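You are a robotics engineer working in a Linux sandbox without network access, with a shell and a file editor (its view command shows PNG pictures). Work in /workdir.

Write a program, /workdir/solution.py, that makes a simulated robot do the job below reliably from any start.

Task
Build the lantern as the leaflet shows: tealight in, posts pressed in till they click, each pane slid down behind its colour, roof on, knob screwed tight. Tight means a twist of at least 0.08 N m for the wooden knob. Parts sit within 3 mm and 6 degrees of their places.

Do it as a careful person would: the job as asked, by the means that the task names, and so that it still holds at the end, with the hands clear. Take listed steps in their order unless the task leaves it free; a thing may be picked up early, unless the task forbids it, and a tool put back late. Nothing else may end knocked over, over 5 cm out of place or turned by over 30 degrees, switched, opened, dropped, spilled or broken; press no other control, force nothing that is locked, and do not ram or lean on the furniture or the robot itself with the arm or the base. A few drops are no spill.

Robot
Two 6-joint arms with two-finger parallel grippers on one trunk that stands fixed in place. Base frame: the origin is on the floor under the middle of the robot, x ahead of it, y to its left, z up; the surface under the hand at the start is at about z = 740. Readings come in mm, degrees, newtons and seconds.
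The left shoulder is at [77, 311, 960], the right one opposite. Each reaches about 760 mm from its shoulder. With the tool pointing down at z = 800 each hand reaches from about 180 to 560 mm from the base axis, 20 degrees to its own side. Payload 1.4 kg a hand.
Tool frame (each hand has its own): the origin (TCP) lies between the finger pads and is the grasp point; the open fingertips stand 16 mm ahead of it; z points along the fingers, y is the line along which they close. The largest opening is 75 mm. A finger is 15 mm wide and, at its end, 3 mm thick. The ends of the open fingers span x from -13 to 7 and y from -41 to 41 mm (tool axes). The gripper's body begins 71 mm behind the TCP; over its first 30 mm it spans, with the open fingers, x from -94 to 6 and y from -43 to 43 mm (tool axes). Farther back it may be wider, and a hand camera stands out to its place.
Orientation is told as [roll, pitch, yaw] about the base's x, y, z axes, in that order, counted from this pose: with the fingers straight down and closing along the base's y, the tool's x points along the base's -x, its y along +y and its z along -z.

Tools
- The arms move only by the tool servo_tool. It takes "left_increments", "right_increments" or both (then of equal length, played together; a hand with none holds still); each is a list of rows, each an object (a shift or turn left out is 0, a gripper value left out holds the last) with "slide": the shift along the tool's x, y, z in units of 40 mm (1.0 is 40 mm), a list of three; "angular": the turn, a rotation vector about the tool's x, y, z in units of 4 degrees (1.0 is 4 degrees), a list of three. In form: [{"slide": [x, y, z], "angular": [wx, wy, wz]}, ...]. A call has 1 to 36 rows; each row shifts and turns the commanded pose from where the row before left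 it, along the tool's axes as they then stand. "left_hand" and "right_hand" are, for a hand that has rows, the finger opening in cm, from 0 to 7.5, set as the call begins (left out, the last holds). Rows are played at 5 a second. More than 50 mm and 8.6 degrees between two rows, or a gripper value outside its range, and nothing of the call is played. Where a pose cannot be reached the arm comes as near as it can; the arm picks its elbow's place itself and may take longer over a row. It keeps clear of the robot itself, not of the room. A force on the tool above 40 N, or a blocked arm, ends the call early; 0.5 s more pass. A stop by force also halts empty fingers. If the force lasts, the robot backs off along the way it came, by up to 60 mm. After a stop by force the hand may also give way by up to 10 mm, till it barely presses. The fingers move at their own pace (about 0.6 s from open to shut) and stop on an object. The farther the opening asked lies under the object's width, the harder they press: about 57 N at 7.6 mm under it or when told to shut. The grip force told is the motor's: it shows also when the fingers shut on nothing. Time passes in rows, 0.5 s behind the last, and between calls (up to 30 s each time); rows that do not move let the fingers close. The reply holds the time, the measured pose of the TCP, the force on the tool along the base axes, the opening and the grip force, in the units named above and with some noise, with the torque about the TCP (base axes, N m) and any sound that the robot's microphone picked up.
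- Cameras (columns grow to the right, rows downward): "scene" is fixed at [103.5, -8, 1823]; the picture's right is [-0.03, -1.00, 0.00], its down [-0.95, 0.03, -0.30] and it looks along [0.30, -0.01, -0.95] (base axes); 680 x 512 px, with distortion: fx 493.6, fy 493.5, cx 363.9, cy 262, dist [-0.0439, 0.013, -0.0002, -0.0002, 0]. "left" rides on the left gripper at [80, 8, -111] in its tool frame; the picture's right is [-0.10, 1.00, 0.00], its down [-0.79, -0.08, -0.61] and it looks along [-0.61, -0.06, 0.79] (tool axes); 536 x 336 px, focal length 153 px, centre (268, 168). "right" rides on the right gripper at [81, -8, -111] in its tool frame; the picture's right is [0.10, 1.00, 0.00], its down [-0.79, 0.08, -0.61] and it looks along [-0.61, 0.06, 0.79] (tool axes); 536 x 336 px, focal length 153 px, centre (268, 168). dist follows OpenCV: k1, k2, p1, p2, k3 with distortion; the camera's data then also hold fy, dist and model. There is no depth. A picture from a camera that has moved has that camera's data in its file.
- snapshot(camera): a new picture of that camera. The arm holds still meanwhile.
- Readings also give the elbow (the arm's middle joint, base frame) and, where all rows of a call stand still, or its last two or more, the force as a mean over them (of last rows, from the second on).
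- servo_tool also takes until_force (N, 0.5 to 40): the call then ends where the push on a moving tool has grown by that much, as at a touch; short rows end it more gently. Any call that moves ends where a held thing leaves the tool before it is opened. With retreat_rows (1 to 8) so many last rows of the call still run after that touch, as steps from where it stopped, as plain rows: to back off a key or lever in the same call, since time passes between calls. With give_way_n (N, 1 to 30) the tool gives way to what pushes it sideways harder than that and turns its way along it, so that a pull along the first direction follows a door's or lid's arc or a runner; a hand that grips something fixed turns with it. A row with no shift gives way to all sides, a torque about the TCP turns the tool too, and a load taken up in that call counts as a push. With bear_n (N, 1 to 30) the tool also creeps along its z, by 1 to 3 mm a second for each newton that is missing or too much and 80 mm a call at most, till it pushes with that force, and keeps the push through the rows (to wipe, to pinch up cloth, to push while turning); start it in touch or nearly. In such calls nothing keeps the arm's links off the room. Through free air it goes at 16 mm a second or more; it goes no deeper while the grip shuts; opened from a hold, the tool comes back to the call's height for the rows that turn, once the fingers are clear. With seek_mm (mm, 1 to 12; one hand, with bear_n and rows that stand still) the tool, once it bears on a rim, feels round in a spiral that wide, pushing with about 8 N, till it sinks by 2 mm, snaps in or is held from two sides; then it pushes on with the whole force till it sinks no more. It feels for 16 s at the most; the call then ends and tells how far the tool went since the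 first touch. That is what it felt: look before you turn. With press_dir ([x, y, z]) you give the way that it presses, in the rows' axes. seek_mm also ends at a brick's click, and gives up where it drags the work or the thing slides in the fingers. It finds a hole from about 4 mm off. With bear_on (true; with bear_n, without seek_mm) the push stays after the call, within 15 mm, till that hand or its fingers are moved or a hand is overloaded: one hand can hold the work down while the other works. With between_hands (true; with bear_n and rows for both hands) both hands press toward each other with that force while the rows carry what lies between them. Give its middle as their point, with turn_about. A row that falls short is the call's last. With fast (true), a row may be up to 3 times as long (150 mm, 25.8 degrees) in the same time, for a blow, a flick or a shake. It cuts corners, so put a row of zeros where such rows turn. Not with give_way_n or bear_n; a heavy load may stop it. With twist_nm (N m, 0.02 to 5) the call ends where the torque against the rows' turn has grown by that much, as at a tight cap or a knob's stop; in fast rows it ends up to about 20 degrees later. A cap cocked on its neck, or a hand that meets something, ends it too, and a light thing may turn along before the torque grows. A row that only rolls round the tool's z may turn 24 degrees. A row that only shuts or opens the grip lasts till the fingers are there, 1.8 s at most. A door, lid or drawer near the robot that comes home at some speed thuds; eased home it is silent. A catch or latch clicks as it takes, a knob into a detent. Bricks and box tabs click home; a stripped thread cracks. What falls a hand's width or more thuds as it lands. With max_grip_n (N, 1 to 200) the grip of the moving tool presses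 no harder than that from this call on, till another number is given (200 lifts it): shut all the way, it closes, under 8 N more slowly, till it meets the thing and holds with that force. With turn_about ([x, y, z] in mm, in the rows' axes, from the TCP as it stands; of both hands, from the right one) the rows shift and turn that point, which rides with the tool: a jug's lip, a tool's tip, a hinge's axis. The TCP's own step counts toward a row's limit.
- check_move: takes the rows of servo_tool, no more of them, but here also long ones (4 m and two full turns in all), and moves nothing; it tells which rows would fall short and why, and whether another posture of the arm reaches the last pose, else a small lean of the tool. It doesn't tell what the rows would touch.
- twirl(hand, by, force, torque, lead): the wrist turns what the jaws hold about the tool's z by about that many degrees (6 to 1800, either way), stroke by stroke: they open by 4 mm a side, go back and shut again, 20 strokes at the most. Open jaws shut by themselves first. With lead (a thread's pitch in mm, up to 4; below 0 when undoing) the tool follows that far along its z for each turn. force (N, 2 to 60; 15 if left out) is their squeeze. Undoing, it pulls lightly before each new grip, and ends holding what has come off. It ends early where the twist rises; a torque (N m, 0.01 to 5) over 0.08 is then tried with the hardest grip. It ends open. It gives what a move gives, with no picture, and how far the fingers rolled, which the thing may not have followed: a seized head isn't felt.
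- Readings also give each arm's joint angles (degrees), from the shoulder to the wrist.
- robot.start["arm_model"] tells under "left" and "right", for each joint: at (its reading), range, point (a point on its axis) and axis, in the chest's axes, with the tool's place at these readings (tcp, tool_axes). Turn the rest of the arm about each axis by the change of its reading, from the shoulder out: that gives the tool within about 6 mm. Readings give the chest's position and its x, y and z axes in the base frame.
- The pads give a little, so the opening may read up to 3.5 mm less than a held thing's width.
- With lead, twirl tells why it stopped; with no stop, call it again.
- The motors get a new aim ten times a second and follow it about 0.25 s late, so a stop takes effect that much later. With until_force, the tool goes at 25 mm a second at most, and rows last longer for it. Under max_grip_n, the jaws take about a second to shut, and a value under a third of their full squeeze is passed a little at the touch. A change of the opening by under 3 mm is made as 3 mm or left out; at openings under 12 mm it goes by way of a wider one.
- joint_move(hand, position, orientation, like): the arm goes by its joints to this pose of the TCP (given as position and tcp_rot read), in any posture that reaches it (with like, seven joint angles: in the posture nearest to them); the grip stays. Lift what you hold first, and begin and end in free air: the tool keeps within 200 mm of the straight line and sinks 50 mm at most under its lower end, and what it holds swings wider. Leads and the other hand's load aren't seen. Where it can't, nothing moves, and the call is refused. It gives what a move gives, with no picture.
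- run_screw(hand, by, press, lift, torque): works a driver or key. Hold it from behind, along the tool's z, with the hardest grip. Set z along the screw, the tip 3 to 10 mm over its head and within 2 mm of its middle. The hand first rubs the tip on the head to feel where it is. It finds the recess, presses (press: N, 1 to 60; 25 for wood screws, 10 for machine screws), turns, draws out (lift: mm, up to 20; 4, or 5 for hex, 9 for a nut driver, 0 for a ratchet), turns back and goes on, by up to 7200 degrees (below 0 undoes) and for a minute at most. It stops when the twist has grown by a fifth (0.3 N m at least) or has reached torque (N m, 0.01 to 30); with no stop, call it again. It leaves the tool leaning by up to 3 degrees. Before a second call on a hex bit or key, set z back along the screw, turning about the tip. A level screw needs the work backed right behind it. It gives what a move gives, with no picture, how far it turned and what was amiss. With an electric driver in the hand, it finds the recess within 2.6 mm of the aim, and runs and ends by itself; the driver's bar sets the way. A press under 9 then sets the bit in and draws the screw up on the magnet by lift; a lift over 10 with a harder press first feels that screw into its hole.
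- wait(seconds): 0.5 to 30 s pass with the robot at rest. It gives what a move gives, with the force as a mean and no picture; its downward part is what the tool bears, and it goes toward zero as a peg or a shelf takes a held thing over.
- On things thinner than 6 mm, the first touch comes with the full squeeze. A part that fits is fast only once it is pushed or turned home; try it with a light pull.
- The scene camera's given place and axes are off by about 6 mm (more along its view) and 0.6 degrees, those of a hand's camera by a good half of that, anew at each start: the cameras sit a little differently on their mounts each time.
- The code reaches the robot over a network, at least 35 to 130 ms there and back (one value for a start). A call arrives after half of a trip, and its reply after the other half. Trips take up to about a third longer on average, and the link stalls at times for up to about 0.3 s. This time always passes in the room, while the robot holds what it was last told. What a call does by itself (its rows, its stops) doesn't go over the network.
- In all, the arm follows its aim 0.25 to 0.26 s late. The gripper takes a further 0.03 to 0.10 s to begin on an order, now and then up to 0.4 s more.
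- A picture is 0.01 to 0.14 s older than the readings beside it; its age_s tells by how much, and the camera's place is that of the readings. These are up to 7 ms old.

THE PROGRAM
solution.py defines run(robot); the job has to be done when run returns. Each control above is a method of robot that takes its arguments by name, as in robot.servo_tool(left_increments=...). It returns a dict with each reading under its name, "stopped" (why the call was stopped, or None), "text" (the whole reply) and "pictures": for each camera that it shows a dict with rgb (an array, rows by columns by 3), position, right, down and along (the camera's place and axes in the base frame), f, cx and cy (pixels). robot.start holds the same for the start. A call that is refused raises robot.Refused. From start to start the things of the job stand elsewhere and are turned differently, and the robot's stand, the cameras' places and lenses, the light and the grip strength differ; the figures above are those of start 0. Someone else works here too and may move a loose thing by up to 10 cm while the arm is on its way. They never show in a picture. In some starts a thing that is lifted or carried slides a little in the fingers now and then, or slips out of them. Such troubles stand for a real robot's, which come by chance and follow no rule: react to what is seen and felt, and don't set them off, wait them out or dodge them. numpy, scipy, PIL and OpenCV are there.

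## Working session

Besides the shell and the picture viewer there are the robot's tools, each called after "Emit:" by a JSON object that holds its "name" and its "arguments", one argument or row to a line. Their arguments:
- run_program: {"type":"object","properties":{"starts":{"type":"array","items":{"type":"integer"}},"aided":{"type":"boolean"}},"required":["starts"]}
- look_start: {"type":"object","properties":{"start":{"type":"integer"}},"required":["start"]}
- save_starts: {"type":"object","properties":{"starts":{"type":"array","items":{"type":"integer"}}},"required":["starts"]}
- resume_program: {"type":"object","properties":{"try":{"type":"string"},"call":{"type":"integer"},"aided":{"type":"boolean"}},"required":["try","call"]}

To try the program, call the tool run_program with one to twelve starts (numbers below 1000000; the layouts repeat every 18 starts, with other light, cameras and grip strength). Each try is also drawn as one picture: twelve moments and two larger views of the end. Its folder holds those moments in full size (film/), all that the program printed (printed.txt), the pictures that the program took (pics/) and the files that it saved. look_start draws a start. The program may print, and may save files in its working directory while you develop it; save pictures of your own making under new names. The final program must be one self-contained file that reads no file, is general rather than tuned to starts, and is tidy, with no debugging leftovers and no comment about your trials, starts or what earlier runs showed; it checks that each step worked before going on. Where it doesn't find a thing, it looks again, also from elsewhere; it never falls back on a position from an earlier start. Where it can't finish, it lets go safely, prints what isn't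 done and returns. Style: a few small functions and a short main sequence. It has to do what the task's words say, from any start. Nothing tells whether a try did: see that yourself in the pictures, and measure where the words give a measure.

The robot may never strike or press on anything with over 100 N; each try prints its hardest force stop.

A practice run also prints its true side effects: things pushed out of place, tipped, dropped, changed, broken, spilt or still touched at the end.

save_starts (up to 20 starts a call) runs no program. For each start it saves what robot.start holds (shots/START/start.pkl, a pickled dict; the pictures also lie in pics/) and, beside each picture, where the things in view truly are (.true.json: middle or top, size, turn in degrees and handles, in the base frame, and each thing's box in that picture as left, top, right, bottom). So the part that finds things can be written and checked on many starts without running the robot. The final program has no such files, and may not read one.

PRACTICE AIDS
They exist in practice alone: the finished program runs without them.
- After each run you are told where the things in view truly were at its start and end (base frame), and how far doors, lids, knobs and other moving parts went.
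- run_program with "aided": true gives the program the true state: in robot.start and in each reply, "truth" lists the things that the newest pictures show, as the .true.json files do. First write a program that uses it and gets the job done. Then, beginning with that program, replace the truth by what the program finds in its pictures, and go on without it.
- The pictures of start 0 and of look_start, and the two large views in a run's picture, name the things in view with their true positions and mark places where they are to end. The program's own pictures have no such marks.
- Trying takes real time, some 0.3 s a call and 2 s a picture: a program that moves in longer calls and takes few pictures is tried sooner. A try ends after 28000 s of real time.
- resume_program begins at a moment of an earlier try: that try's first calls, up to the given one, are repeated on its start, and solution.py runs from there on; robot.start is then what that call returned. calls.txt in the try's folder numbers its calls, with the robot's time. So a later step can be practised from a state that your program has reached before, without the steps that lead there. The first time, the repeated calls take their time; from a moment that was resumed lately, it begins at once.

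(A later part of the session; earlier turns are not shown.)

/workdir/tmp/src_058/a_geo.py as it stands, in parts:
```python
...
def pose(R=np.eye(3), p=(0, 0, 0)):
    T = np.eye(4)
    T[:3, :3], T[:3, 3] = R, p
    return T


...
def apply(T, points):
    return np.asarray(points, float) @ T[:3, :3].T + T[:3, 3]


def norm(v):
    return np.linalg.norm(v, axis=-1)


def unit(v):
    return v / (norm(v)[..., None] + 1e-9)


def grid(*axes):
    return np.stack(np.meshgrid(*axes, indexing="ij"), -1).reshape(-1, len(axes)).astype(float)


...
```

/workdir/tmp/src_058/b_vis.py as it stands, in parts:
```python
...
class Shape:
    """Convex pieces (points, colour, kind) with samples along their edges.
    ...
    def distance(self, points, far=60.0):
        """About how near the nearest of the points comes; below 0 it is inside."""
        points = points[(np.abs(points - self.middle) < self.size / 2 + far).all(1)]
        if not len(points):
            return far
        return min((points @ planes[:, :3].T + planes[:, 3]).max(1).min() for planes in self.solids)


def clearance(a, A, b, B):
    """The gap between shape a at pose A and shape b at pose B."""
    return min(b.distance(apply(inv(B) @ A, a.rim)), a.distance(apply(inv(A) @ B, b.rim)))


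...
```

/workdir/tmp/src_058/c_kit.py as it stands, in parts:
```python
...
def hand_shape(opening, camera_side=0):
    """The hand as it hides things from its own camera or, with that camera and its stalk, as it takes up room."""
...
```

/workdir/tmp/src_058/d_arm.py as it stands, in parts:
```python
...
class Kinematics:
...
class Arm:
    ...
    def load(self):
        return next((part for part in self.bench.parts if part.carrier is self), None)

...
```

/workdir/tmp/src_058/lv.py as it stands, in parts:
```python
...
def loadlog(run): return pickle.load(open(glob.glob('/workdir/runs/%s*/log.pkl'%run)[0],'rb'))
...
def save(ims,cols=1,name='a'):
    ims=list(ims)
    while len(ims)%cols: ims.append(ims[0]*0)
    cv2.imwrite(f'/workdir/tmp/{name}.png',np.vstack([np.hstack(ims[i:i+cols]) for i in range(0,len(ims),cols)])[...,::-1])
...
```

View /workdir/tmp/a.png

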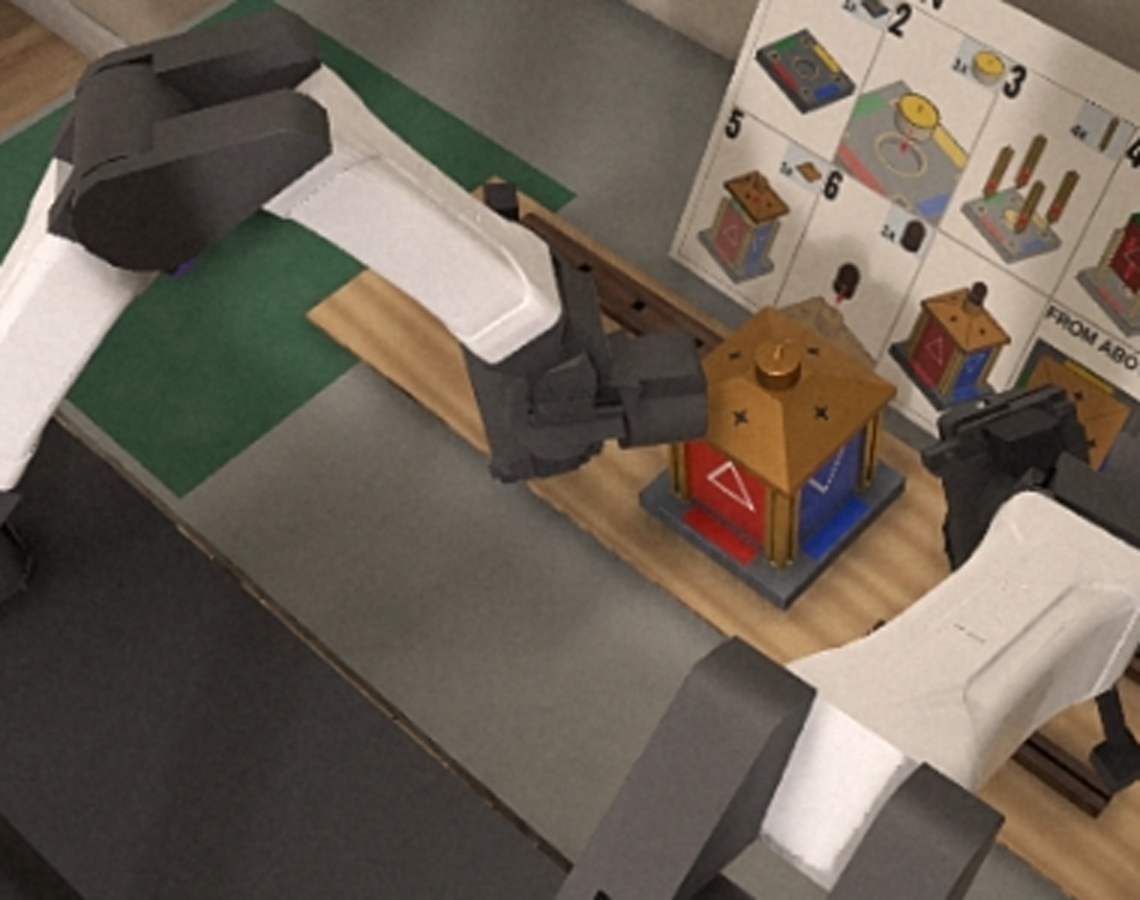

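View /workdir/tmp/b.png

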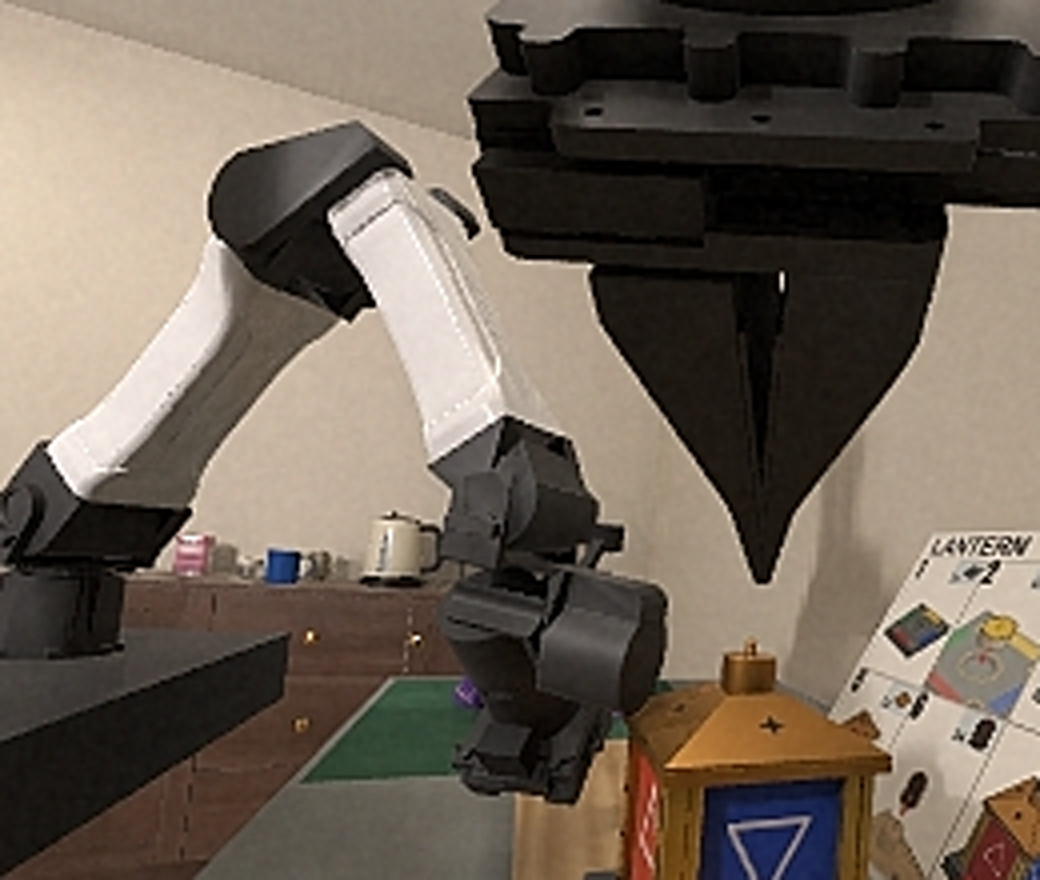

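```bash
cd /workdir; grep -l "forearm\|blocked" runs/*/printed.txt | head -40; grep -h "!! [a-z]" runs/0[3-6]*/printed.txt | sed 's/.*!! //' | sed 's/[0-9.]\+/N/g' | cut -c1-150 | sort | uniq -c | sort -rn | head -20; cat src/lv.py | head -60
```

```text
runs/061_start217/printed.txt
    162 stopped in row N (left hand): the torque grew by the amount asked; the commanded pose is now the measured one []
     11 stopped in row N (left hand): the force on the tool passed its limit at N N (the readings are from after the stop); the commanded pose is now the meas
      6 stopped in row N (right hand): the torque grew by the amount asked; the commanded pose is now the measured one []
      5 stopped in row N (left hand): the held thing left the tool; the commanded pose is now the measured one []
      4 stopped in row N (right hand): the held thing left the tool; the commanded pose is now the measured one []
      4 stopped in row N (right hand): the force on the tool passed its limit at N N (the readings are from after the stop); the commanded pose is now the mea
      1 stopped in row N (left hand): it sank and bears again, or is held from two sides; the commanded pose is now the measured one []
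"""lv.py RUN scale cols idx...  : logged pictures with the fitted outlines"""
import sys, pickle, glob
exec(''.join(open(f).read() for f in sorted(glob.glob('/workdir/src/[a-g]_*.py'))))
np.set_printoptions(precision=1,suppress=True,linewidth=200)
def kind_of(name):
    return PANES[name.split()[0]] if 'pane' in name else dict(tealight=TEALIGHT,post=POST,roof=ROOF,knob=KNOB)[name]
SIDES=['yellow','green','red','blue']; BASE=base_shape(SIDES)
def shape_of(name,width=None):
    return hand_shape(round(width)) if name in('left','right') else BOARD if name=='board' else BASE if name=='base' else kind_of(name).shape
def loadlog(run): return pickle.load(open(glob.glob('/workdir/runs/%s*/log.pkl'%run)[0],'rb'))
def logged(e):
    v=View(dict(rgb=e['rgb'],f=e['f'],cx=268,cy=168,right=[1,0,0],down=[0,1,0],along=[0,0,1],position=[0,0,0])); v.T=e['T']; v.read=e['read']; v.found=e.get('found')
    v.blockers=[(sys.intern(n),shape_of(n,w),T) for n,w,T in e.get('blockers',[])]
    return v
def canvas(view, sc=3):
    return cv2.resize(view.rgb.clip(0, 255).astype(np.uint8), None, fx=sc, fy=sc, interpolation=cv2.INTER_CUBIC)
def draw(im, view, shape, T, owner=None, col=(255, 0, 255)):
    sc = im.shape[1] / view.rgb.shape[1]
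    index, normal, weight = view.outline(shape, T, owner)
    for u in view.pixels(apply(T, shape.point[index])):
        x, y = np.round((u + .5) * sc - 1).astype(int)
        im[max(y, 0):y + 2, max(x, 0):x + 2] = col
    return im
def save(ims,cols=1,name='a'):
    ims=list(ims)
    while len(ims)%cols: ims.append(ims[0]*0)
    cv2.imwrite(f'/workdir/tmp/{name}.png',np.vstack([np.hstack(ims[i:i+cols]) for i in range(0,len(ims),cols)])[...,::-1])
def render(e,i,sc,crop=None,marks=True):
    v=logged(e); im=canvas(v,sc)
    if marks:
        for n,s,T in v.blockers:
            if n in('board','base'): draw(im,v,s,T,n,(0,255,255))
    txt=''
    if e['marks']:
        m=max(e['marks'],key=lambda m:m['found']); v.blockers=[b for b in v.blockers if b[0]!=m['name'] or b[0]=='post' and norm(b[2][:3,3]-(inv(v.T)@m['T0'])[:3,3])>15]
        if marks: draw(im,v,shape_of(m['name']),inv(v.T)@m['T'],None)
        txt='%s %.2f'%(m['name'],m['found'])
    if crop:
        c=v.pixels(apply(inv(v.T)@m['T'],shape_of(m['name']).middle)) if e['marks'] else np.array([268,168])
        x,y=(np.clip(c,[crop,crop],[536-crop,336-crop])*sc).astype(int); r=int(crop*sc); im=np.ascontiguousarray(im[y-r:y+r,x-r:x+r])
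    cv2.putText(im,'%d %s %s'%(i,e['side'][0],txt),(5,20),0,.6,(255,255,0),2)
    return im
if __name__=='__main__' and sys.argv[0].endswith('lv.py'):
    import os
    log=loadlog(sys.argv[1]); crop=int(os.environ.get('CROP',0))
    save([render(log[int(i)],int(i),float(sys.argv[2]),crop,not os.environ.get('RAW')) for i in sys.argv[4:]],int(sys.argv[3]))
```

```bash
cd /workdir; cat > tmp/wr.py <<'E'
import sys,json
sys.argv=['x']
exec(open('/workdir/src/lv.py').read())
s=pickle.load(open(sorted(glob.glob('/workdir/shots/*/start.pkl'))[0],'rb'))
kin=Kinematics(s,'left')
def chain(q):
    T, points, axes = np.eye(4), [], []
    for point, axis, R in zip(kin.point, kin.axis, rot(kin.axis * (q - kin.at)[:, None])):
        points.append(apply(T, point)); axes.append(T[:3, :3] @ axis)
        T = T @ pose(R, point - R @ point)
    return T@kin.home,np.array(points),np.array(axes)
q=np.array([35.1, 41.1, 106.7, 39.2, 133.8, -76.5])
T,P,A=chain(q); print(T[:3,3]); print(P); print(A*10)
P=P+np.array([3,-3,0])
corner=np.array([429,66,870.]); d=corner-P[4]; print('corner along axis',d@A[4],'radial',norm(d-(d@A[4])*A[4]))
u=unit(np.cross(A[4],A[5])); v=np.cross(A[4],u)
drum=np.array([P[4]+A[4]*t+30*(np.cos(a)*u+np.sin(a)*v) for t in (0,50) for a in np.radians(range(0,360,6))])
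def proj(j,X):
    R=np.array([j['right'],j['down'],j['along']]); c=(X-j['position'])@R.T; xy=c[:,:2]/c[:,2:]
    if 'dist' in j:
        r2=(xy**2).sum(1,keepdims=True); xy=xy*(1+j['dist'][0]*r2+j['dist'][1]*r2**2)
    return xy*j['f']+[j['cx'],j['cy']],c[:,2]
ims=[]
for f,sc,(x0,y0,x1,y1) in (('494_scene',4,(200,130,400,300)),('496_right',4,(260,80,460,250))):
    j=json.load(open(f'runs/061_start217/pics/{f}.json')); im=cv2.resize(cv2.imread(f'runs/061_start217/pics/{f}.png'),None,fx=sc,fy=sc,interpolation=cv2.INTER_CUBIC)
    for p in proj(j,drum)[0]: cv2.circle(im,tuple((p*sc).astype(int)),1,(0,255,0),-1)
    for p in proj(j,np.vstack([P,T[:3,3],corner]))[0]: cv2.circle(im,tuple((p*sc).astype(int)),4,(0,0,255),-1)
    for p,z in zip(*proj(j,np.array([P[3],P[4]+25*A[4]]))): cv2.circle(im,tuple((p*sc).astype(int)),int(42/z*j['f']*sc),(0,255,255),1)
    ims.append(im[y0*sc:y1*sc,x0*sc:x1*sc,::-1])
save(ims,2)
E
python tmp/wr.py
```

```text
[426.  221.6 821.7]
[[  60.1  300.3  919.2]
 [  76.5  288.8  960.1]
 [ 218.5  189.  1159. ]
 [ 366.8   84.7  983.6]
 [ 391.5   67.4  905.3]
 [ 370.9  111.7  884.9]]
[[  0.    0.  -10. ]
 [  5.7   8.2   0. ]
 [  5.7   8.2  -0. ]
 [  5.7   8.2   0. ]
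 [  8.1  -5.7  -1.2]
 [ -3.3  -6.2   7.2]]
corner along axis 31.399661598565626 radial 38.154939954002074
```

View /workdir/tmp/a.png

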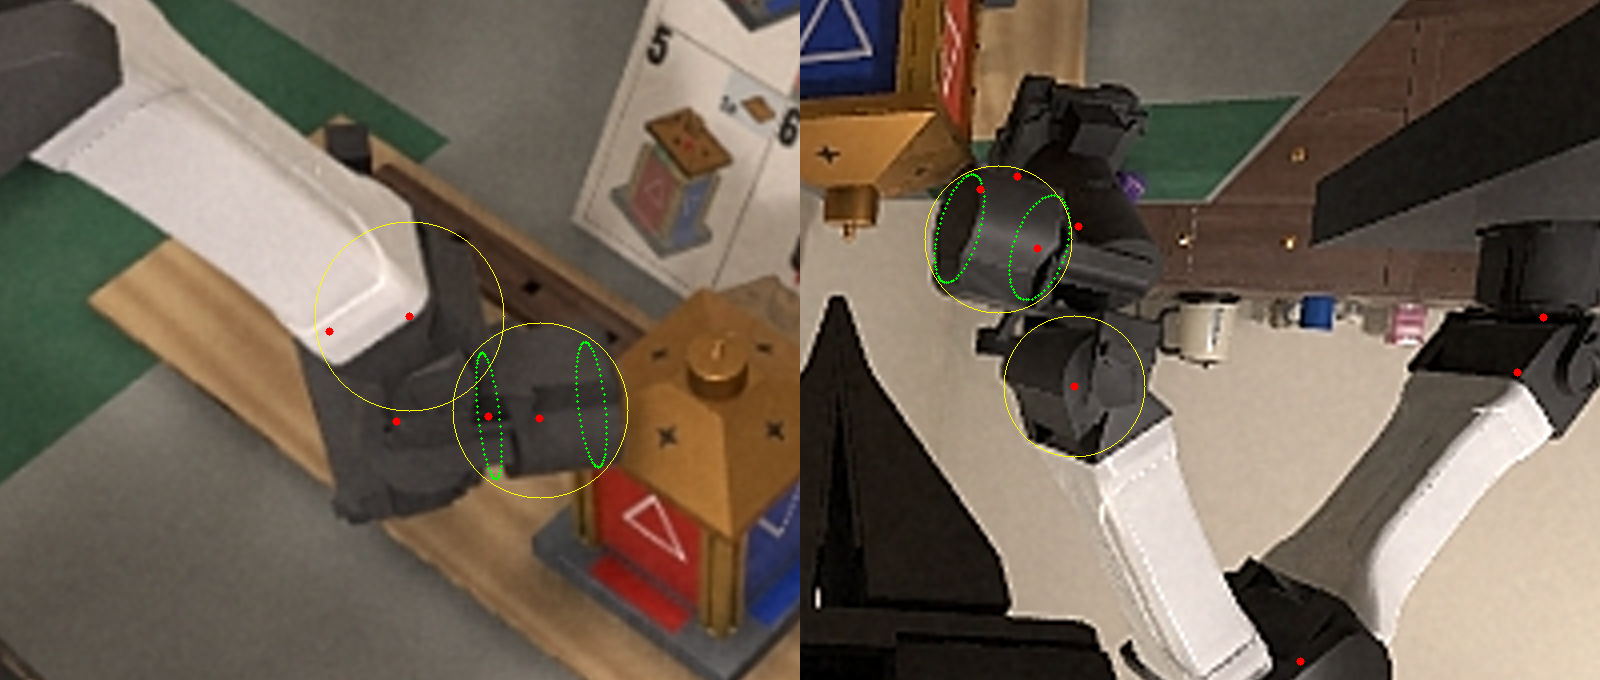

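```bash
cd /workdir; grep -c "out of reach" runs/0[4-6]*/printed.txt | grep -v ":0"; grep -h "out of reach" runs/0[4-6]*/printed.txt | cut -c1-260 | head -30; cat src/plantest.py; cat tmp/short.py
```

```text
runs/047_start108/printed.txt:7
runs/054_start203/printed.txt:2
runs/056_start114/printed.txt:1
[121 157s]    !!  ["left hand out of reach, approached as far as the arm can: row 14 (row 14: the arm would meet the robot's body; short by 9.0 mm and 5.0 degrees)"]
[123 162s]    !!  ["left hand out of reach, approached as far as the arm can: row 18 (row 18: the arm would meet the robot's body; short by 2.0 mm and 4.0 degrees)"]
[124 163s]    !!  ["left hand out of reach, approached as far as the arm can: row 1 (row 1: the arm would meet the robot's body; short by 8.0 mm and 4.0 degrees)"]
[131 178s]    !!  ["left hand out of reach, approached as far as the arm can: row 26 (row 26: the arm would meet the robot's body; short by 4.0 mm and 5.0 degrees)"]
[137 194s]    !!  ["left hand out of reach, approached as far as the arm can: row 28 (row 28: the arm would meet the robot's body; short by 3.0 mm and 4.0 degrees)"]
[143 207s]    !!  ["left hand out of reach, approached as far as the arm can: row 18 (row 18: the arm would meet the robot's body; short by 3.0 mm and 5.0 degrees)"]
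[149 221s]    !!  ["left hand out of reach, approached as far as the arm can: row 18 (row 18: the arm would meet the robot's body; short by 3.0 mm and 5.0 degrees)"]
[649 809s]    !!  ['left hand out of reach, approached as far as the arm can: row 5 (row 5: joint 5 at its end (1 is at the shoulder); short by 6.0 mm and 1.0 degrees)']
[879 1040s]    !!  ['left hand out of reach, approached as far as the arm can: row 4 (row 4: joint 4 at its end (1 is at the shoulder); short by 10.0 mm and 1.0 degrees)']
[283 301s]    !! stopped in row 5 (right hand): the force on the tool passed its limit at 40 N (the readings are from after the stop); the commanded pose is now the measured one ["right hand out of reach, approached as far as the arm can: row 4 (row 4: the arm
"""Plans (no physics) for the saved layouts."""
import sys, json, time
exec(open('/workdir/src/lv.py').read())
class Stub:
    def __init__(s,n): s.start=pickle.load(open(f'/workdir/shots/{n}/start.pkl','rb'))
def yl(T):
    z, y = T[:3, 2], T[:3, 1]
    return "%4.0f/%3.0f" % (np.degrees(np.arctan2(-y[0], y[1])), np.degrees(np.arctan2(z[0] * y[1] - z[1] * y[0], -z[2])))
ways=[]
def swing(self,q): self.q=q; self.reading=self.command=self.kin.forward(q)[0]; ways.append(1)
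def play(self,w,**k):
    self.reply=dict(stopped=None)
    for r in w:
        self.q,m=self.kin.solve(r,self.q); self.reading=self.command=r
        if m<0.5: print('      !! out of reach %.1f'%m,sys._getframe(2).f_code.co_name)
def fingers(self,o,**k): self.opening=o; self.width=o or NOW[0].kind.width
Arm.swing=swing; Arm.play=play; Arm.fingers=fingers; Arm.look=lambda s:None
NOW=[None]
def stubs():
    G=globals()
    def sink(arm,part,target,limit): arm.line(target@inv(part.local)); return True
    def at_home(arm,part): part.put(part.home,arm.bench.base); return True
    def screw(arm,k):
        arm.line(spin(-STROKE)@arm.T); k.put(k.T); arm.fingers(40)
    G.update(press=lambda *a:True,confirm=lambda v,p:True,watch=lambda a,p:0,sink=sink,at_home=at_home,find=lambda a,p:0,screw=screw)
    pick0,lower0,travel0,scout0=pick,lower,Arm.travel,Arm.scout
    def travel(arm,goal):
        ways.clear(); t=time.time(); n[0]=0; travel0(arm,goal); arm.width=arm.opening or (arm.width if any(p.carrier is arm for p in arm.bench.parts) else 0)
        print(' [%d legs %d %.2f %.0fs]'%(len(ways),n[0],best[0],time.time()-t),end='')
    n=[0]; best=[0]
    def scout(arm,stops):
        r=scout0(arm,stops); n[0]+=1; best[0]=r[-1].max() if n[0]==1 else min(best[0],r[-1].max()); return r
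    def pick2(arm,part,grip):
        NOW[0]=part; print('\n  %-12s'%part.name,'%.1f'%arm.effort([part.T@grip],part.kind.opening,part),yl(part.T@grip),end=''); pick0(arm,part,grip)
    def lower2(arm,part,f,snaps=False):
        print(' ->','%.1f'%arm.effort([f()@inv(part.local)],part.kind.opening,part),yl(f()@inv(part.local)),f()[:3,3].round(),end=''); return lower0(arm,part,f)
    G.update(pick=pick2,lower=lower2); Arm.travel=travel; Arm.scout=scout
def setup(n):
    th={}
    for f in glob.glob(f'/workdir/shots/{n}/pics/*.true.json'):
        for t in json.load(open(f))['things']: th.setdefault(t['name'],t)
    b=Bench(Stub(n)); o=np.array(th['blue glass pane']['centre'])-[57,-160,29]; b.frame=shift(*o); b.base=Part('base',BASE,np.eye(4)); b.base.spread=np.eye(3)
    posts=[Part("post", POST.shape, shift(x, y, -8), POST, shift(i * SOCKET, j * SOCKET, -1)) for (x, y), (i, j) in zip(POST_RACK, [(1, -1), (1, 1), (-1, -1), (-1, 1)])]
    slot=dict(zip(("blue", "green", "yellow", "red"),PANE_RACK))
    panes=[Part(c+' pane',PANES[c].shape,shift(*slot[c],-20)@pitch(2.7),PANES[c],spin(90*k)@shift(SOCKET)) for k,c in enumerate(SIDES)]
    t=th['beeswax tealight']; tea=Part('tealight',TEALIGHT.shape,shift(*(t['centre']-o))@pose(rot([t['tilt'],0,0]))@shift(z=-7.5),TEALIGHT,shift(z=-4))
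    t=th['lantern roof']; roof=Part('roof',ROOF.shape,shift(*(t['centre']-o))@spin(t['yaw']+90)@shift(z=-28),ROOF,shift(z=94))
    t=th['wooden knob']; knob=Part('knob',KNOB.shape,shift(*(t['centre']-o))@spin(t['yaw'])@pitch(t['tilt'])@shift(z=-17),KNOB,shift(z=141))
    b.parts=[tea,*posts,*panes,roof,knob]; return b
if __name__=='__main__' and sys.argv[0].endswith('plantest.py'):
  stubs()
  for n in map(int,sys.argv[2:]):
    print('\nlayout',n,end=''); b=setup(n); t=time.time()
    for arm in b.left,b.right: arm.swing(arm.aim(tool(10*arm.sign,30,(-70,200*arm.sign,190)))[1])
    if sys.argv[1]=='part':
        tea=b.parts[0]; insist(b.right,tea)
        for p in b.parts[1:9]: p.put(p.home,b.base)
    try: build(b); withdraw(b)
    except Trouble as e: print('FAILED',e)
    print('\n  %.0fs'%(time.time()-t))
LAST = 4
def _early(arm, part):
    if arm.bench.parts.index(part) > LAST: raise RuntimeError("enough")
wrap(G, "insist", None, _early)
```

```bash
cd /workdir; grep -n -B12 -A3 "out of reach" runs/047_start108/printed.txt | cut -c1-200 | sed -n 1,90p; grep -h "out of reach" runs/056_start114/printed.txt; ls runs/047_start108 runs/047_start108/film
```

```text
157-[116 143s]     swing lack 1.57 5 [-197.3  173.   328.6]
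158-[116 143s]     swing lack 0.66 5 [-201.9  206.7  248.6]
159-[116 143s]     swing lack 4.68 5 [-266.5  161.4  287.7]
160-[116 143s]     swing lack 1.51 5 [-205.7  124.4  304.5]
161-[116 143s]     swing lack 0.66 5 [-201.9  206.7  248.6]
162-[117 148s]     swing l [-53.8  40.4 144.6] yaw 0 lean 10 lag [-0.7 -2.5 -0.8]
163-[118 148s]     look l 39 0.83 jump [-0.3  0.4  0.1 -0.   0.  -0.1] base [0.3 0.2 0. ]
164-[118 148s]    spot post 39 True [  11.9  175.    -4.5  124.1    5.7 -121.1] [68.  70.1 47.4 53.6 52.1 41.8  0.   4.3]
165-[119 152s]     swing l [-37.4 172.7  67.1] yaw -60 lean 10 lag [-0.6  0.7  0.1]
166-[120 152s]     look l 40 0.83 jump [-0.1  0.2  0.1 -0.1 -0.1 -0. ] base [0.2 0.2 0. ]
167-[120 152s]    spot post 40 True [-152.7  234.5  -26.5   92.8   55.   -89.3] [ 4.8 72.9 39.8 30.1 81.4 24.2 63.2]
168-[120 152s]   plan post 6.8 yaw -120 lean -28 -> yaw -90 lean 65 cpu 23
169:[121 157s]    !!  ["left hand out of reach, approached as far as the arm can: row 14 (row 14: the arm would meet the robot's body; short by 9.0 mm and 5.0 degrees)"]
170-the left arm cannot reach its aim; trying again
171:[123 162s]    !!  ["left hand out of reach, approached as far as the arm can: row 18 (row 18: the arm would meet the robot's body; short by 2.0 mm and 4.0 degrees)"]
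172:[124 163s]    !!  ["left hand out of reach, approached as far as the arm can: row 1 (row 1: the arm would meet the robot's body; short by 8.0 mm and 4.0 degrees)"]
173-[125 166s]     swing l [-31.  342.8 118.3] yaw 0 lean 10 lag [2.1 1.6 0.8]
174-[126 166s]     look l 41 0.81 jump [-0.1  0.3 -0.1  0.1 -0.1 -0. ] base [ 0.2  0.  -0. ]
175-[126 166s]    spot post 41 False None [72.1 66.  67.1 68.5 32.  49.4  0.   0. ]
176-[127 168s]     swing l [-41.2 444.3 116.2] yaw 1 lean 10 lag [ 1.7  3.1 -1.5]
177-[128 168s]     look l 42 0.75 jump [ 0.2  0.  -0.5  0.1 -0.  -0.2] base [ 0.  -0.   0.1]
178-[128 168s]    spot post 42 True [-181.6  168.3  -30.2  -42.8   65.3   62.1] [62.6 70.3 64.8 62.3 66.9 65.  63.8 65.4]
179-[129 171s]     swing l [-171.5  206.9   54.6] yaw 0 lean 10 lag [-1.3 -1.5 -0.6]
180-[130 171s]     look l 43 0.75 jump [ 0.1 -0.3 -0.2  0.  -0.  -0. ] base [0.3 0.1 0. ]
181-[130 171s]    spot post 43 True [-148.2  238.2  -19.    93.9   45.5  -79.8] [84.1 84.6 78.5 78.3 71.1 69.4 55.2]
182-[130 171s]   plan post 6.8 yaw -118 lean -28 -> yaw -90 lean 65 cpu 26
183:[131 178s]    !!  ["left hand out of reach, approached as far as the arm can: row 26 (row 26: the arm would meet the robot's body; short by 4.0 mm and 5.0 degrees)"]
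184-the left arm cannot reach its aim; trying again
185-[133 183s]     swing l [-203.8  220.6  118.3] yaw -31 lean 10 lag [2.2 0.6 1.8]
186-[134 183s]     look l 44 0.78 jump [-0.5 -0.1 -0.3 -0.  -0.1  0.1] base [0.3 0.2 0. ]
187-[134 183s]    spot post 44 True [-147.8  238.4  -19.6   91.4   55.   -87.3] [79.4 66.2 70.  71.1 51.5 56.1 64.6 80.9]
188-[135 186s]     swing l [-172.8  197.4   52.4] yaw -0 lean 10 lag [0.2 0.9 1.5]
189-[136 186s]     look l 45 0.75 jump [ 0.3 -0.  -0.2 -0.1 -0.   0. ] base [ 0.3  0.3 -0.1]
190-[136 186s]    spot post 45 True [-147.2  238.   -20.6   93.    44.8  -81.3] [83.8 77.1 81.8 82.1 72.2 58.  81.1]
191-[136 186s]   plan post 5.9 yaw -118 lean -26 -> yaw -90 lean 65 cpu 29
192:[137 194s]    !!  ["left hand out of reach, approached as far as the arm can: row 28 (row 28: the arm would meet the robot's body; short by 3.0 mm and 4.0 degrees)"]
193-the left arm cannot reach its aim; trying again
194-[139 199s]     swing l [-205.1  221.8  116.4] yaw -31 lean 9 lag [0.6 1.8 0.5]
195-[140 199s]     look l 46 0.78 jump [ 0.1  0.1 -0.1 -0.  -0.  -0.1] base [ 0.4  0.3 -0.1]
196-[140 199s]    spot post 46 True [-146.7  238.5  -20.7   93.    44.5  -81.5] [75.4 75.2 65.2 65.9 75.5 63.6 76.9 71.8]
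197-[141 202s]     swing l [-171.9  200.6   50.3] yaw -31 lean 10 lag [ 0.7  1.8 -0.4]
198-[142 202s]     look l 47 0.86 jump [ 0.   0.7 -0.5 -0.   0.  -0. ] base [ 0.4  0.4 -0.1]
199-[142 202s]    spot post 47 True [-146.4  238.   -21.2   93.4   42.7  -79.5] [84.5 76.9 79.7 83.9 73.8 67.4 84.5]
200-[142 202s]   plan post 5.9 yaw -118 lean -27 -> yaw -90 lean 65 cpu 31
201:[143 207s]    !!  ["left hand out of reach, approached as far as the arm can: row 18 (row 18: the arm would meet the robot's body; short by 3.0 mm and 5.0 degrees)"]
202-the left arm cannot reach its aim; trying again
203-[145 213s]     swing l [-203.3  221.   115.7] yaw -31 lean 9 lag [1.4 0.9 0.5]
204-[146 213s]     look l 48 0.78 jump [ 0.  -0.1 -0.   0.  -0.   0. ] base [ 0.4  0.5 -0.1]
205-[146 213s]    spot post 48 True [-144.5  237.6  -24.7   89.8   47.3  -90.5] [67.9 78.4 68.6 67.9 65.2 58.1 65.9 75.2]
206-[147 216s]     swing l [-171.6  199.    51.8] yaw -31 lean 9 lag [ 0.6 -0.   2. ]
207-[148 216s]     look l 49 0.83 jump [-0.2  0.3 -0.  -0.  -0.  -0. ] base [ 0.4  0.7 -0.2]
208-[148 216s]    spot post 49 True [-147.   238.6  -20.1   93.7   42.5  -79.1] [87.9 87.6 84.2 83.2 69.  62.9 81. ]
209-[148 216s]   plan post 6.1 yaw -118 lean -27 -> yaw -90 lean 65 cpu 34
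210:[149 221s]    !!  ["left hand out of reach, approached as far as the arm can: row 18 (row 18: the arm would meet the robot's body; short by 3.0 mm and 5.0 degrees)"]
211-the left arm cannot reach its aim; trying again
212-Stopped, as the post could not be fitted. Not fitted: post, post, post, post, yellow pane, green pane, red pane, blue pane, roof, knob.
213-[150 225s]     swing l [-72.4 189.2 201.3] yaw -65 lean 55 lag [-2.2 -0.9  1.2]
[283 301s]    !! stopped in row 5 (right hand): the force on the tool passed its limit at 40 N (the readings are from after the stop); the commanded pose is now the measured one ["right hand out of reach, approached as far as the arm can: row 4 (row 4: the arm can't take that pose from this posture; short by 7.0 mm and 0.0 degrees)"]
runs/047_start108:
calls.pkl
calls.txt
cp_21.pkl
cp_57.pkl
film
film.png
log.pkl
pics
printed.txt
solution.py

runs/047_start108/film:
00_0s.png
01_20s.png
02_32s.png
03_48s.png
04_67s.png
05_79s.png
06_96s.png
07_116s.png
08_138s.png
09_166s.png
10_194s.png
11_227s.png
```

```bash
cd /workdir; cat > tmp/body.py <<'E'
import sys,json
sys.argv=['x']
exec(open('/workdir/src/lv.py').read())
exec(open('/workdir/tmp/wr.py').read().split("q=np.array([35")[0].split("read())\n",1)[1])
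C=pickle.load(open('/workdir/runs/047_start108/calls.pkl','rb'))
log=loadlog('047_start108')
for c in C:
    if 118<c['n']<150: print(c['n'],c['by'],c['q'],c['reading'][:3,3])
q=[c['q'] for c in C if c['n']==122][0]
T,P,A=chain(q); print(P)
H=hand_shape(30,1); X=apply(T,H.rim); k=X[:,0].argmin(); print('min x of hand',X[k],H.rim[k])
print('camera',apply(T,[86.7,8.7,-119.7]))
E
python tmp/body.py; python - <<'E'
import cv2
a=cv2.imread('/workdir/runs/047_start108/film/10_194s.png'); print(a.shape); cv2.imwrite('/workdir/tmp/a.png',cv2.resize(a,None,fx=1.6,fy=1.6))
E
```

```text
119 swing [ 20.8  24.7 106.7  38.7  82.4 -37.9] [399.1 176.1 838.1]
122 line [ 57.2  14.5 128.7  47.9 108.6 -54.2] [248.3 168.3 844.3]
125 swing [ -9.1  17.9 103.9  46.   87.   -8.5] [405.3 352.6 888.8]
127 swing [-24.8  22.   98.6  47.9  84.8 -23.6] [393.5 457.  887.1]
129 swing [ 21.1  -1.  142.4  27.1  91.4  21.5] [263.7 208.2 826. ]
132 line [ 57.   13.5 130.2  47.6 109.9 -52.2] [246.6 176.4 845.6]
133 swing [ 24.2 -17.3 139.1  46.2  88.1  -6. ] [231.3 221.9 889.9]
135 swing [ 24.3   0.3 141.7  27.   92.9  24. ] [262.2 198.4 823.6]
138 line [ 56.7  13.3 130.4  47.4 110.  -54.3] [249.3 176.8 846.1]
139 swing [ 23.9 -17.5 139.7  46.   87.8  -6.4] [229.8 223.4 887.6]
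141 swing [ 25.1   0.5 142.2  25.2  87.7  -4.9] [263.4 201.7 821.3]
144 line [ 56.8  12.8 130.3  47.6 109.3 -54.3] [247.7 175.  846.7]
145 swing [ 24.2 -16.7 139.3  45.7  88.1  -6.4] [231.6 222.4 886.8]
147 swing [ 25.7   0.9 141.5  26.   87.9  -4.7] [263.5 199.5 822.3]
[[  60.1  300.3  919.2]
 [  70.9  283.5  960.1]
 [ 106.8  227.9 1215.7]
 [ 212.3   64.1 1055.4]
 [ 225.5   43.5  975.2]
 [ 210.5   87.6  950. ]]
min x of hand [ 139.8   27.4 1054.6] [ -83.  -38. -260.]
camera [267.8 199.9 987.6]
(400, 640, 3)
```

View /workdir/tmp/a.png

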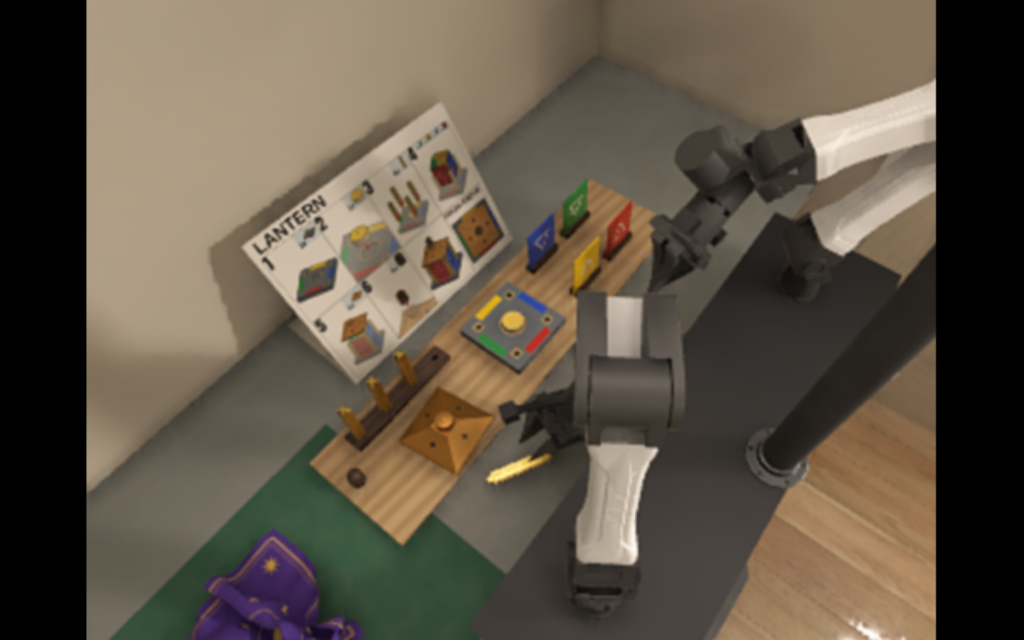

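```bash
cd /workdir; cat > tmp/plat.py <<'E'
import sys,json
sys.argv=['x']
exec(open('/workdir/src/lv.py').read())
def proj(j,X):
    R=np.array([j['right'],j['down'],j['along']]); c=(X-j['position'])@R.T; xy=c[:,:2]/c[:,2:]
    if 'dist' in j:
        r2=(xy**2).sum(1,keepdims=True); xy=xy*(1+j['dist'][0]*r2+j['dist'][1]*r2**2)
    return (xy*j['f']+[j['cx'],j['cy']])[c[:,2]>10]
ims=[]
for f in ('runs/061_start217/pics/494_scene','start0/pics/000_scene','shots/5/pics/000_scene','runs/061_start217/pics/496_right'):
    f=glob.glob(f.replace('000_','*')+'.png')[0][:-4]
    j=json.load(open(f+'.json')); im=cv2.resize(cv2.imread(f+'.png'),None,fx=1.2,fy=1.2)
    im=(255*(im/255)**.6).astype(np.uint8)
    for x,z,col in ((150,893,(0,0,255)),(180,893,(0,255,0)),(180,853,(255,0,0))):
        for p in proj(j,grid([x],np.arange(-500,501,20),[z])): cv2.circle(im,tuple((p*1.2).astype(int)),1,col,-1)
    c=np.zeros((614,816,3),np.uint8); c[:im.shape[0],:im.shape[1]]=im[:614,:816]; ims.append(c[...,::-1])
save(ims,2)
E
python tmp/plat.py
```

```text
(no output)
```

View /workdir/tmp/a.png

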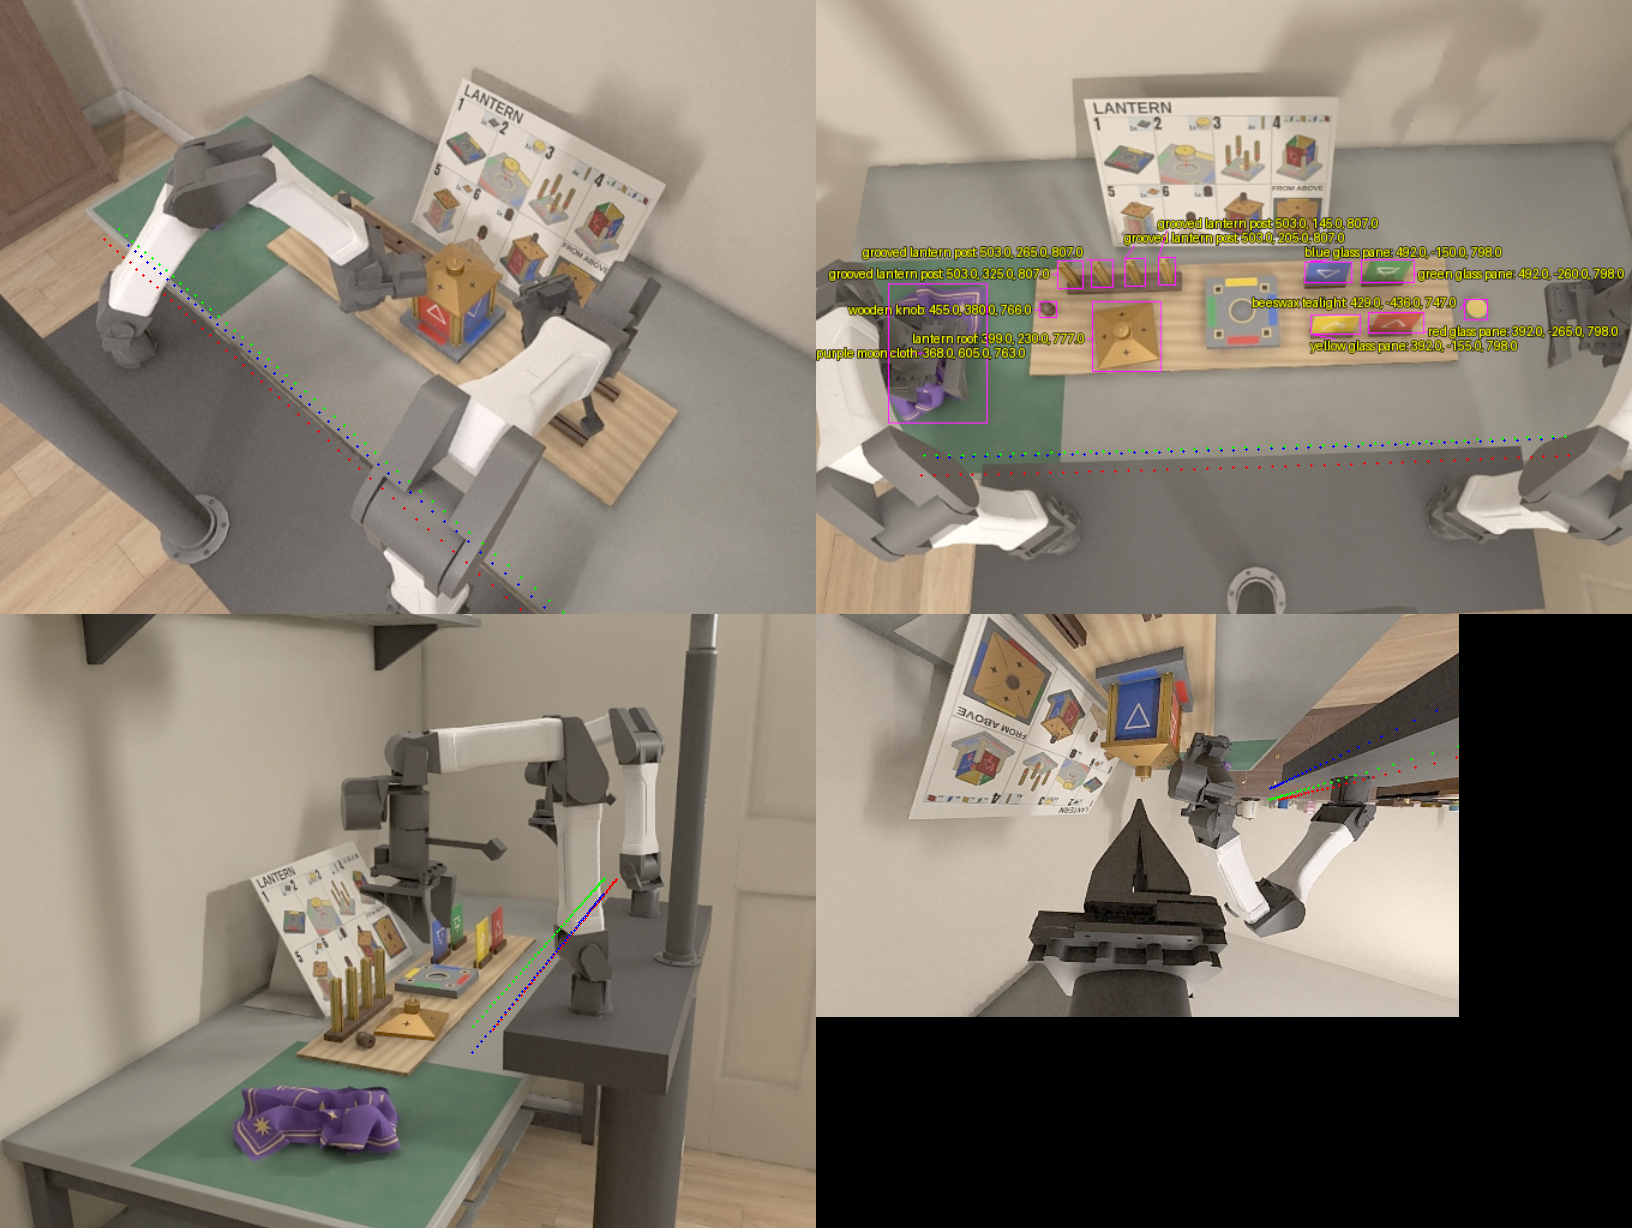

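```bash
cd /workdir; cat >> tmp/body.py <<'E'
PL=Shape((box([20,0,835],[300,850,70]),None,'block'))
for c in C:
    if c['n'] in (122,132,138,144): print(c['n'],clearance(H,c['reading'],PL,np.eye(4)))
print('ok poses')
import glob
out=[]
for f in sorted(glob.glob('/workdir/runs/05[3-8]*/calls.pkl'))+sorted(glob.glob('/workdir/runs/04[7-9]*/calls.pkl')):
    for c in pickle.load(open(f,'rb')):
        if c['reading'][0,3]<330 and c['reading'][2,3]<950:
            d=clearance(hand_shape(30,1 if c['side']=='left' else -1),c['reading'],PL,np.eye(4))
            if d<35: out.append((round(d,1),f.split('/')[-2],c['n'],c['by'],c['reading'][:3,3]))
for o in sorted(out,key=first)[:25]: print(*o)
E
python tmp/body.py | tail -32
```

```text
min x of hand [ 139.8   27.4 1054.6] [ -83.  -38. -260.]
camera [267.8 199.9 987.6]
122 -1.729494134500328
132 -3.781781127881004
138 -3.051104932466842
144 -0.5114430209431475
ok poses
-11.7 056_start113 453 settle [271.2  25.9 762.5]
-11.0 056_start113 451 line [272.1  26.3 763.8]
-11.0 056_start113 454 fingers [271.9  25.1 762.1]
-9.8 056_start115 261 line [ 312.6 -128.9  763. ]
-9.7 056_start113 449 line [272.8  26.1 784.5]
-9.7 056_start115 263 settle [ 313.1 -131.4  762.5]
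-9.3 056_start115 259 swing [ 313.1 -131.2  784.5]
-9.0 056_start115 266 sink [ 314.3 -131.2  761.3]
-8.8 056_start115 267 sink [ 314.4 -131.3  757.6]
-8.5 056_start113 455 line [272.6  26.5 797.4]
-8.4 056_start115 268 sink [ 314.9 -130.8  755.6]
-7.5 056_start115 269 sink [ 315.9 -131.   753.6]
-7.2 056_start115 265 settle [ 316.3 -130.3  764.5]
-6.8 056_start115 264 settle [ 316.6 -129.9  764.1]
-6.4 056_start115 270 sink [ 314.4 -132.2  750.8]
-5.1 056_start113 447 swing [275.3  29.5 800.4]
-3.8 047_start108 132 line [246.6 176.4 845.6]
-3.1 047_start108 138 line [249.3 176.8 846.1]
-1.7 047_start108 122 line [248.3 168.3 844.3]
-0.5 047_start108 144 line [247.7 175.  846.7]
3.0 054_start203 966 swing [248.  220.  789.3]
3.8 056_start117 539 sink [ 260.9 -238.9  770.6]
4.2 056_start117 528 sink [ 263.2 -240.2  770.5]
5.3 056_start117 527 sink [ 262.8 -238.8  771. ]
5.5 047_start108 113 fingers [247.4 174.7 760.6]
```

```bash
cd /workdir; cat > tmp/body2.py <<'E'
import sys,json
sys.argv=['x']
exec(open('/workdir/src/lv.py').read())
bad=[];ok=[]
for f in sorted(glob.glob('/workdir/runs/05[3-8]*/calls.pkl'))+sorted(glob.glob('/workdir/runs/04[7-9]*/calls.pkl')):
    for c in pickle.load(open(f,'rb')):
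        if c['reading'][0,3]<330 and c['reading'][2,3]<950:
            (bad if '047_start108' in f and c['n'] in (122,132,138,144) else ok).append((f.split('/')[-2],c))
PL=Shape((box([20,0,835],[300,850,70]),None,'block'))
def cl(c,PL): return clearance(hand_shape(30,1 if c['side']=='left' else -1),c['reading'],PL,np.eye(4))
ok=[o for o in ok if cl(o[1],PL)<12]
H=hand_shape(30,1)
for n,c in bad[:1]+[o for o in ok if o[1]['n'] in (453,261,966,539)]:
    X=apply(c['reading'],H.rim); d=np.array([PL.distance(x[None]) for x in X]); k=d.argmin(); print(n,c['n'],c['q'],X[k],H.rim[k],d[k])
for x in (150,160,170):
  for z0,z1 in ((800,870),(820,880),(830,895)):
    PL=Shape((box([x-150,0,(z0+z1)/2],[300,850,z1-z0]),None,'block'))
    print(x,z0,z1,np.array([cl(c,PL) for _,c in bad]),np.sort([cl(c,PL) for _,c in ok])[[0,3,6,12,18]])
E
python tmp/body2.py
```

```text
047_start108 122 [ 57.2  14.5 128.7  47.9 108.6 -54.2] [156.8  84.7 868.3] [-96. -50. -65.] -1.729494134500328
054_start203 966 [ 24.1   4.5 148.   17.8  89.8  -5.8] [154.  266.5 873. ] [  89.2   -5.3 -100.1] 2.999255313934441
056_start113 453 [ 61.4  33.3 116.3  31.   93.7 -94.9] [158.3  29.2 857.1] [ -96.  -50. -100.] -11.716151633214224
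056_start115 261 [ 38.7  19.1 141.3  -2.5 107.7  38.3] [ 161.1 -127.2  820.6] [ 106.3   -5.3 -122.2] -8.881015779166745
056_start117 539 [ 50.3  38.9 130.7  36.2 122.3 -45.8] [173.8 -60.4 870. ] [ -83.    38.  -202.5] 3.8292529451855444
150 800 870 [5.6 5.8 6.1 6. ] [ 4.   8.7 10.2 11.6 18.5]
150 820 880 [4.  4.1 4.3 4.6] [ 0.9  8.7 10.3 11.6 13.8]
150 830 895 [2.4 2.3 2.5 1.5] [-7.8  8.6  8.8 12.8 15. ]
160 800 870 [-1.7 -2.9 -2.6 -0.5] [-2.1 -0.3  0.7  2.5 11.9]
160 820 880 [-4.4 -4.2 -3.9 -4. ] [-6.  -1.3  0.7  4.   8.9]
160 830 895 [-6.  -5.9 -5.7 -6.8] [-13.5  -1.4  -0.2   4.6   8. ]
170 800 870 [-1.7 -3.8 -3.1 -0.5] [-11.7  -9.8  -9.3  -7.2   4.2]
170 820 880 [-11.7 -12.9 -12.6 -10.5] [-12.1 -10.3  -7.   -4.4   1.9]
170 830 895 [-14.4 -14.2 -13.9 -15.2] [-17.5 -11.3  -9.3  -2.1   0.1]
```

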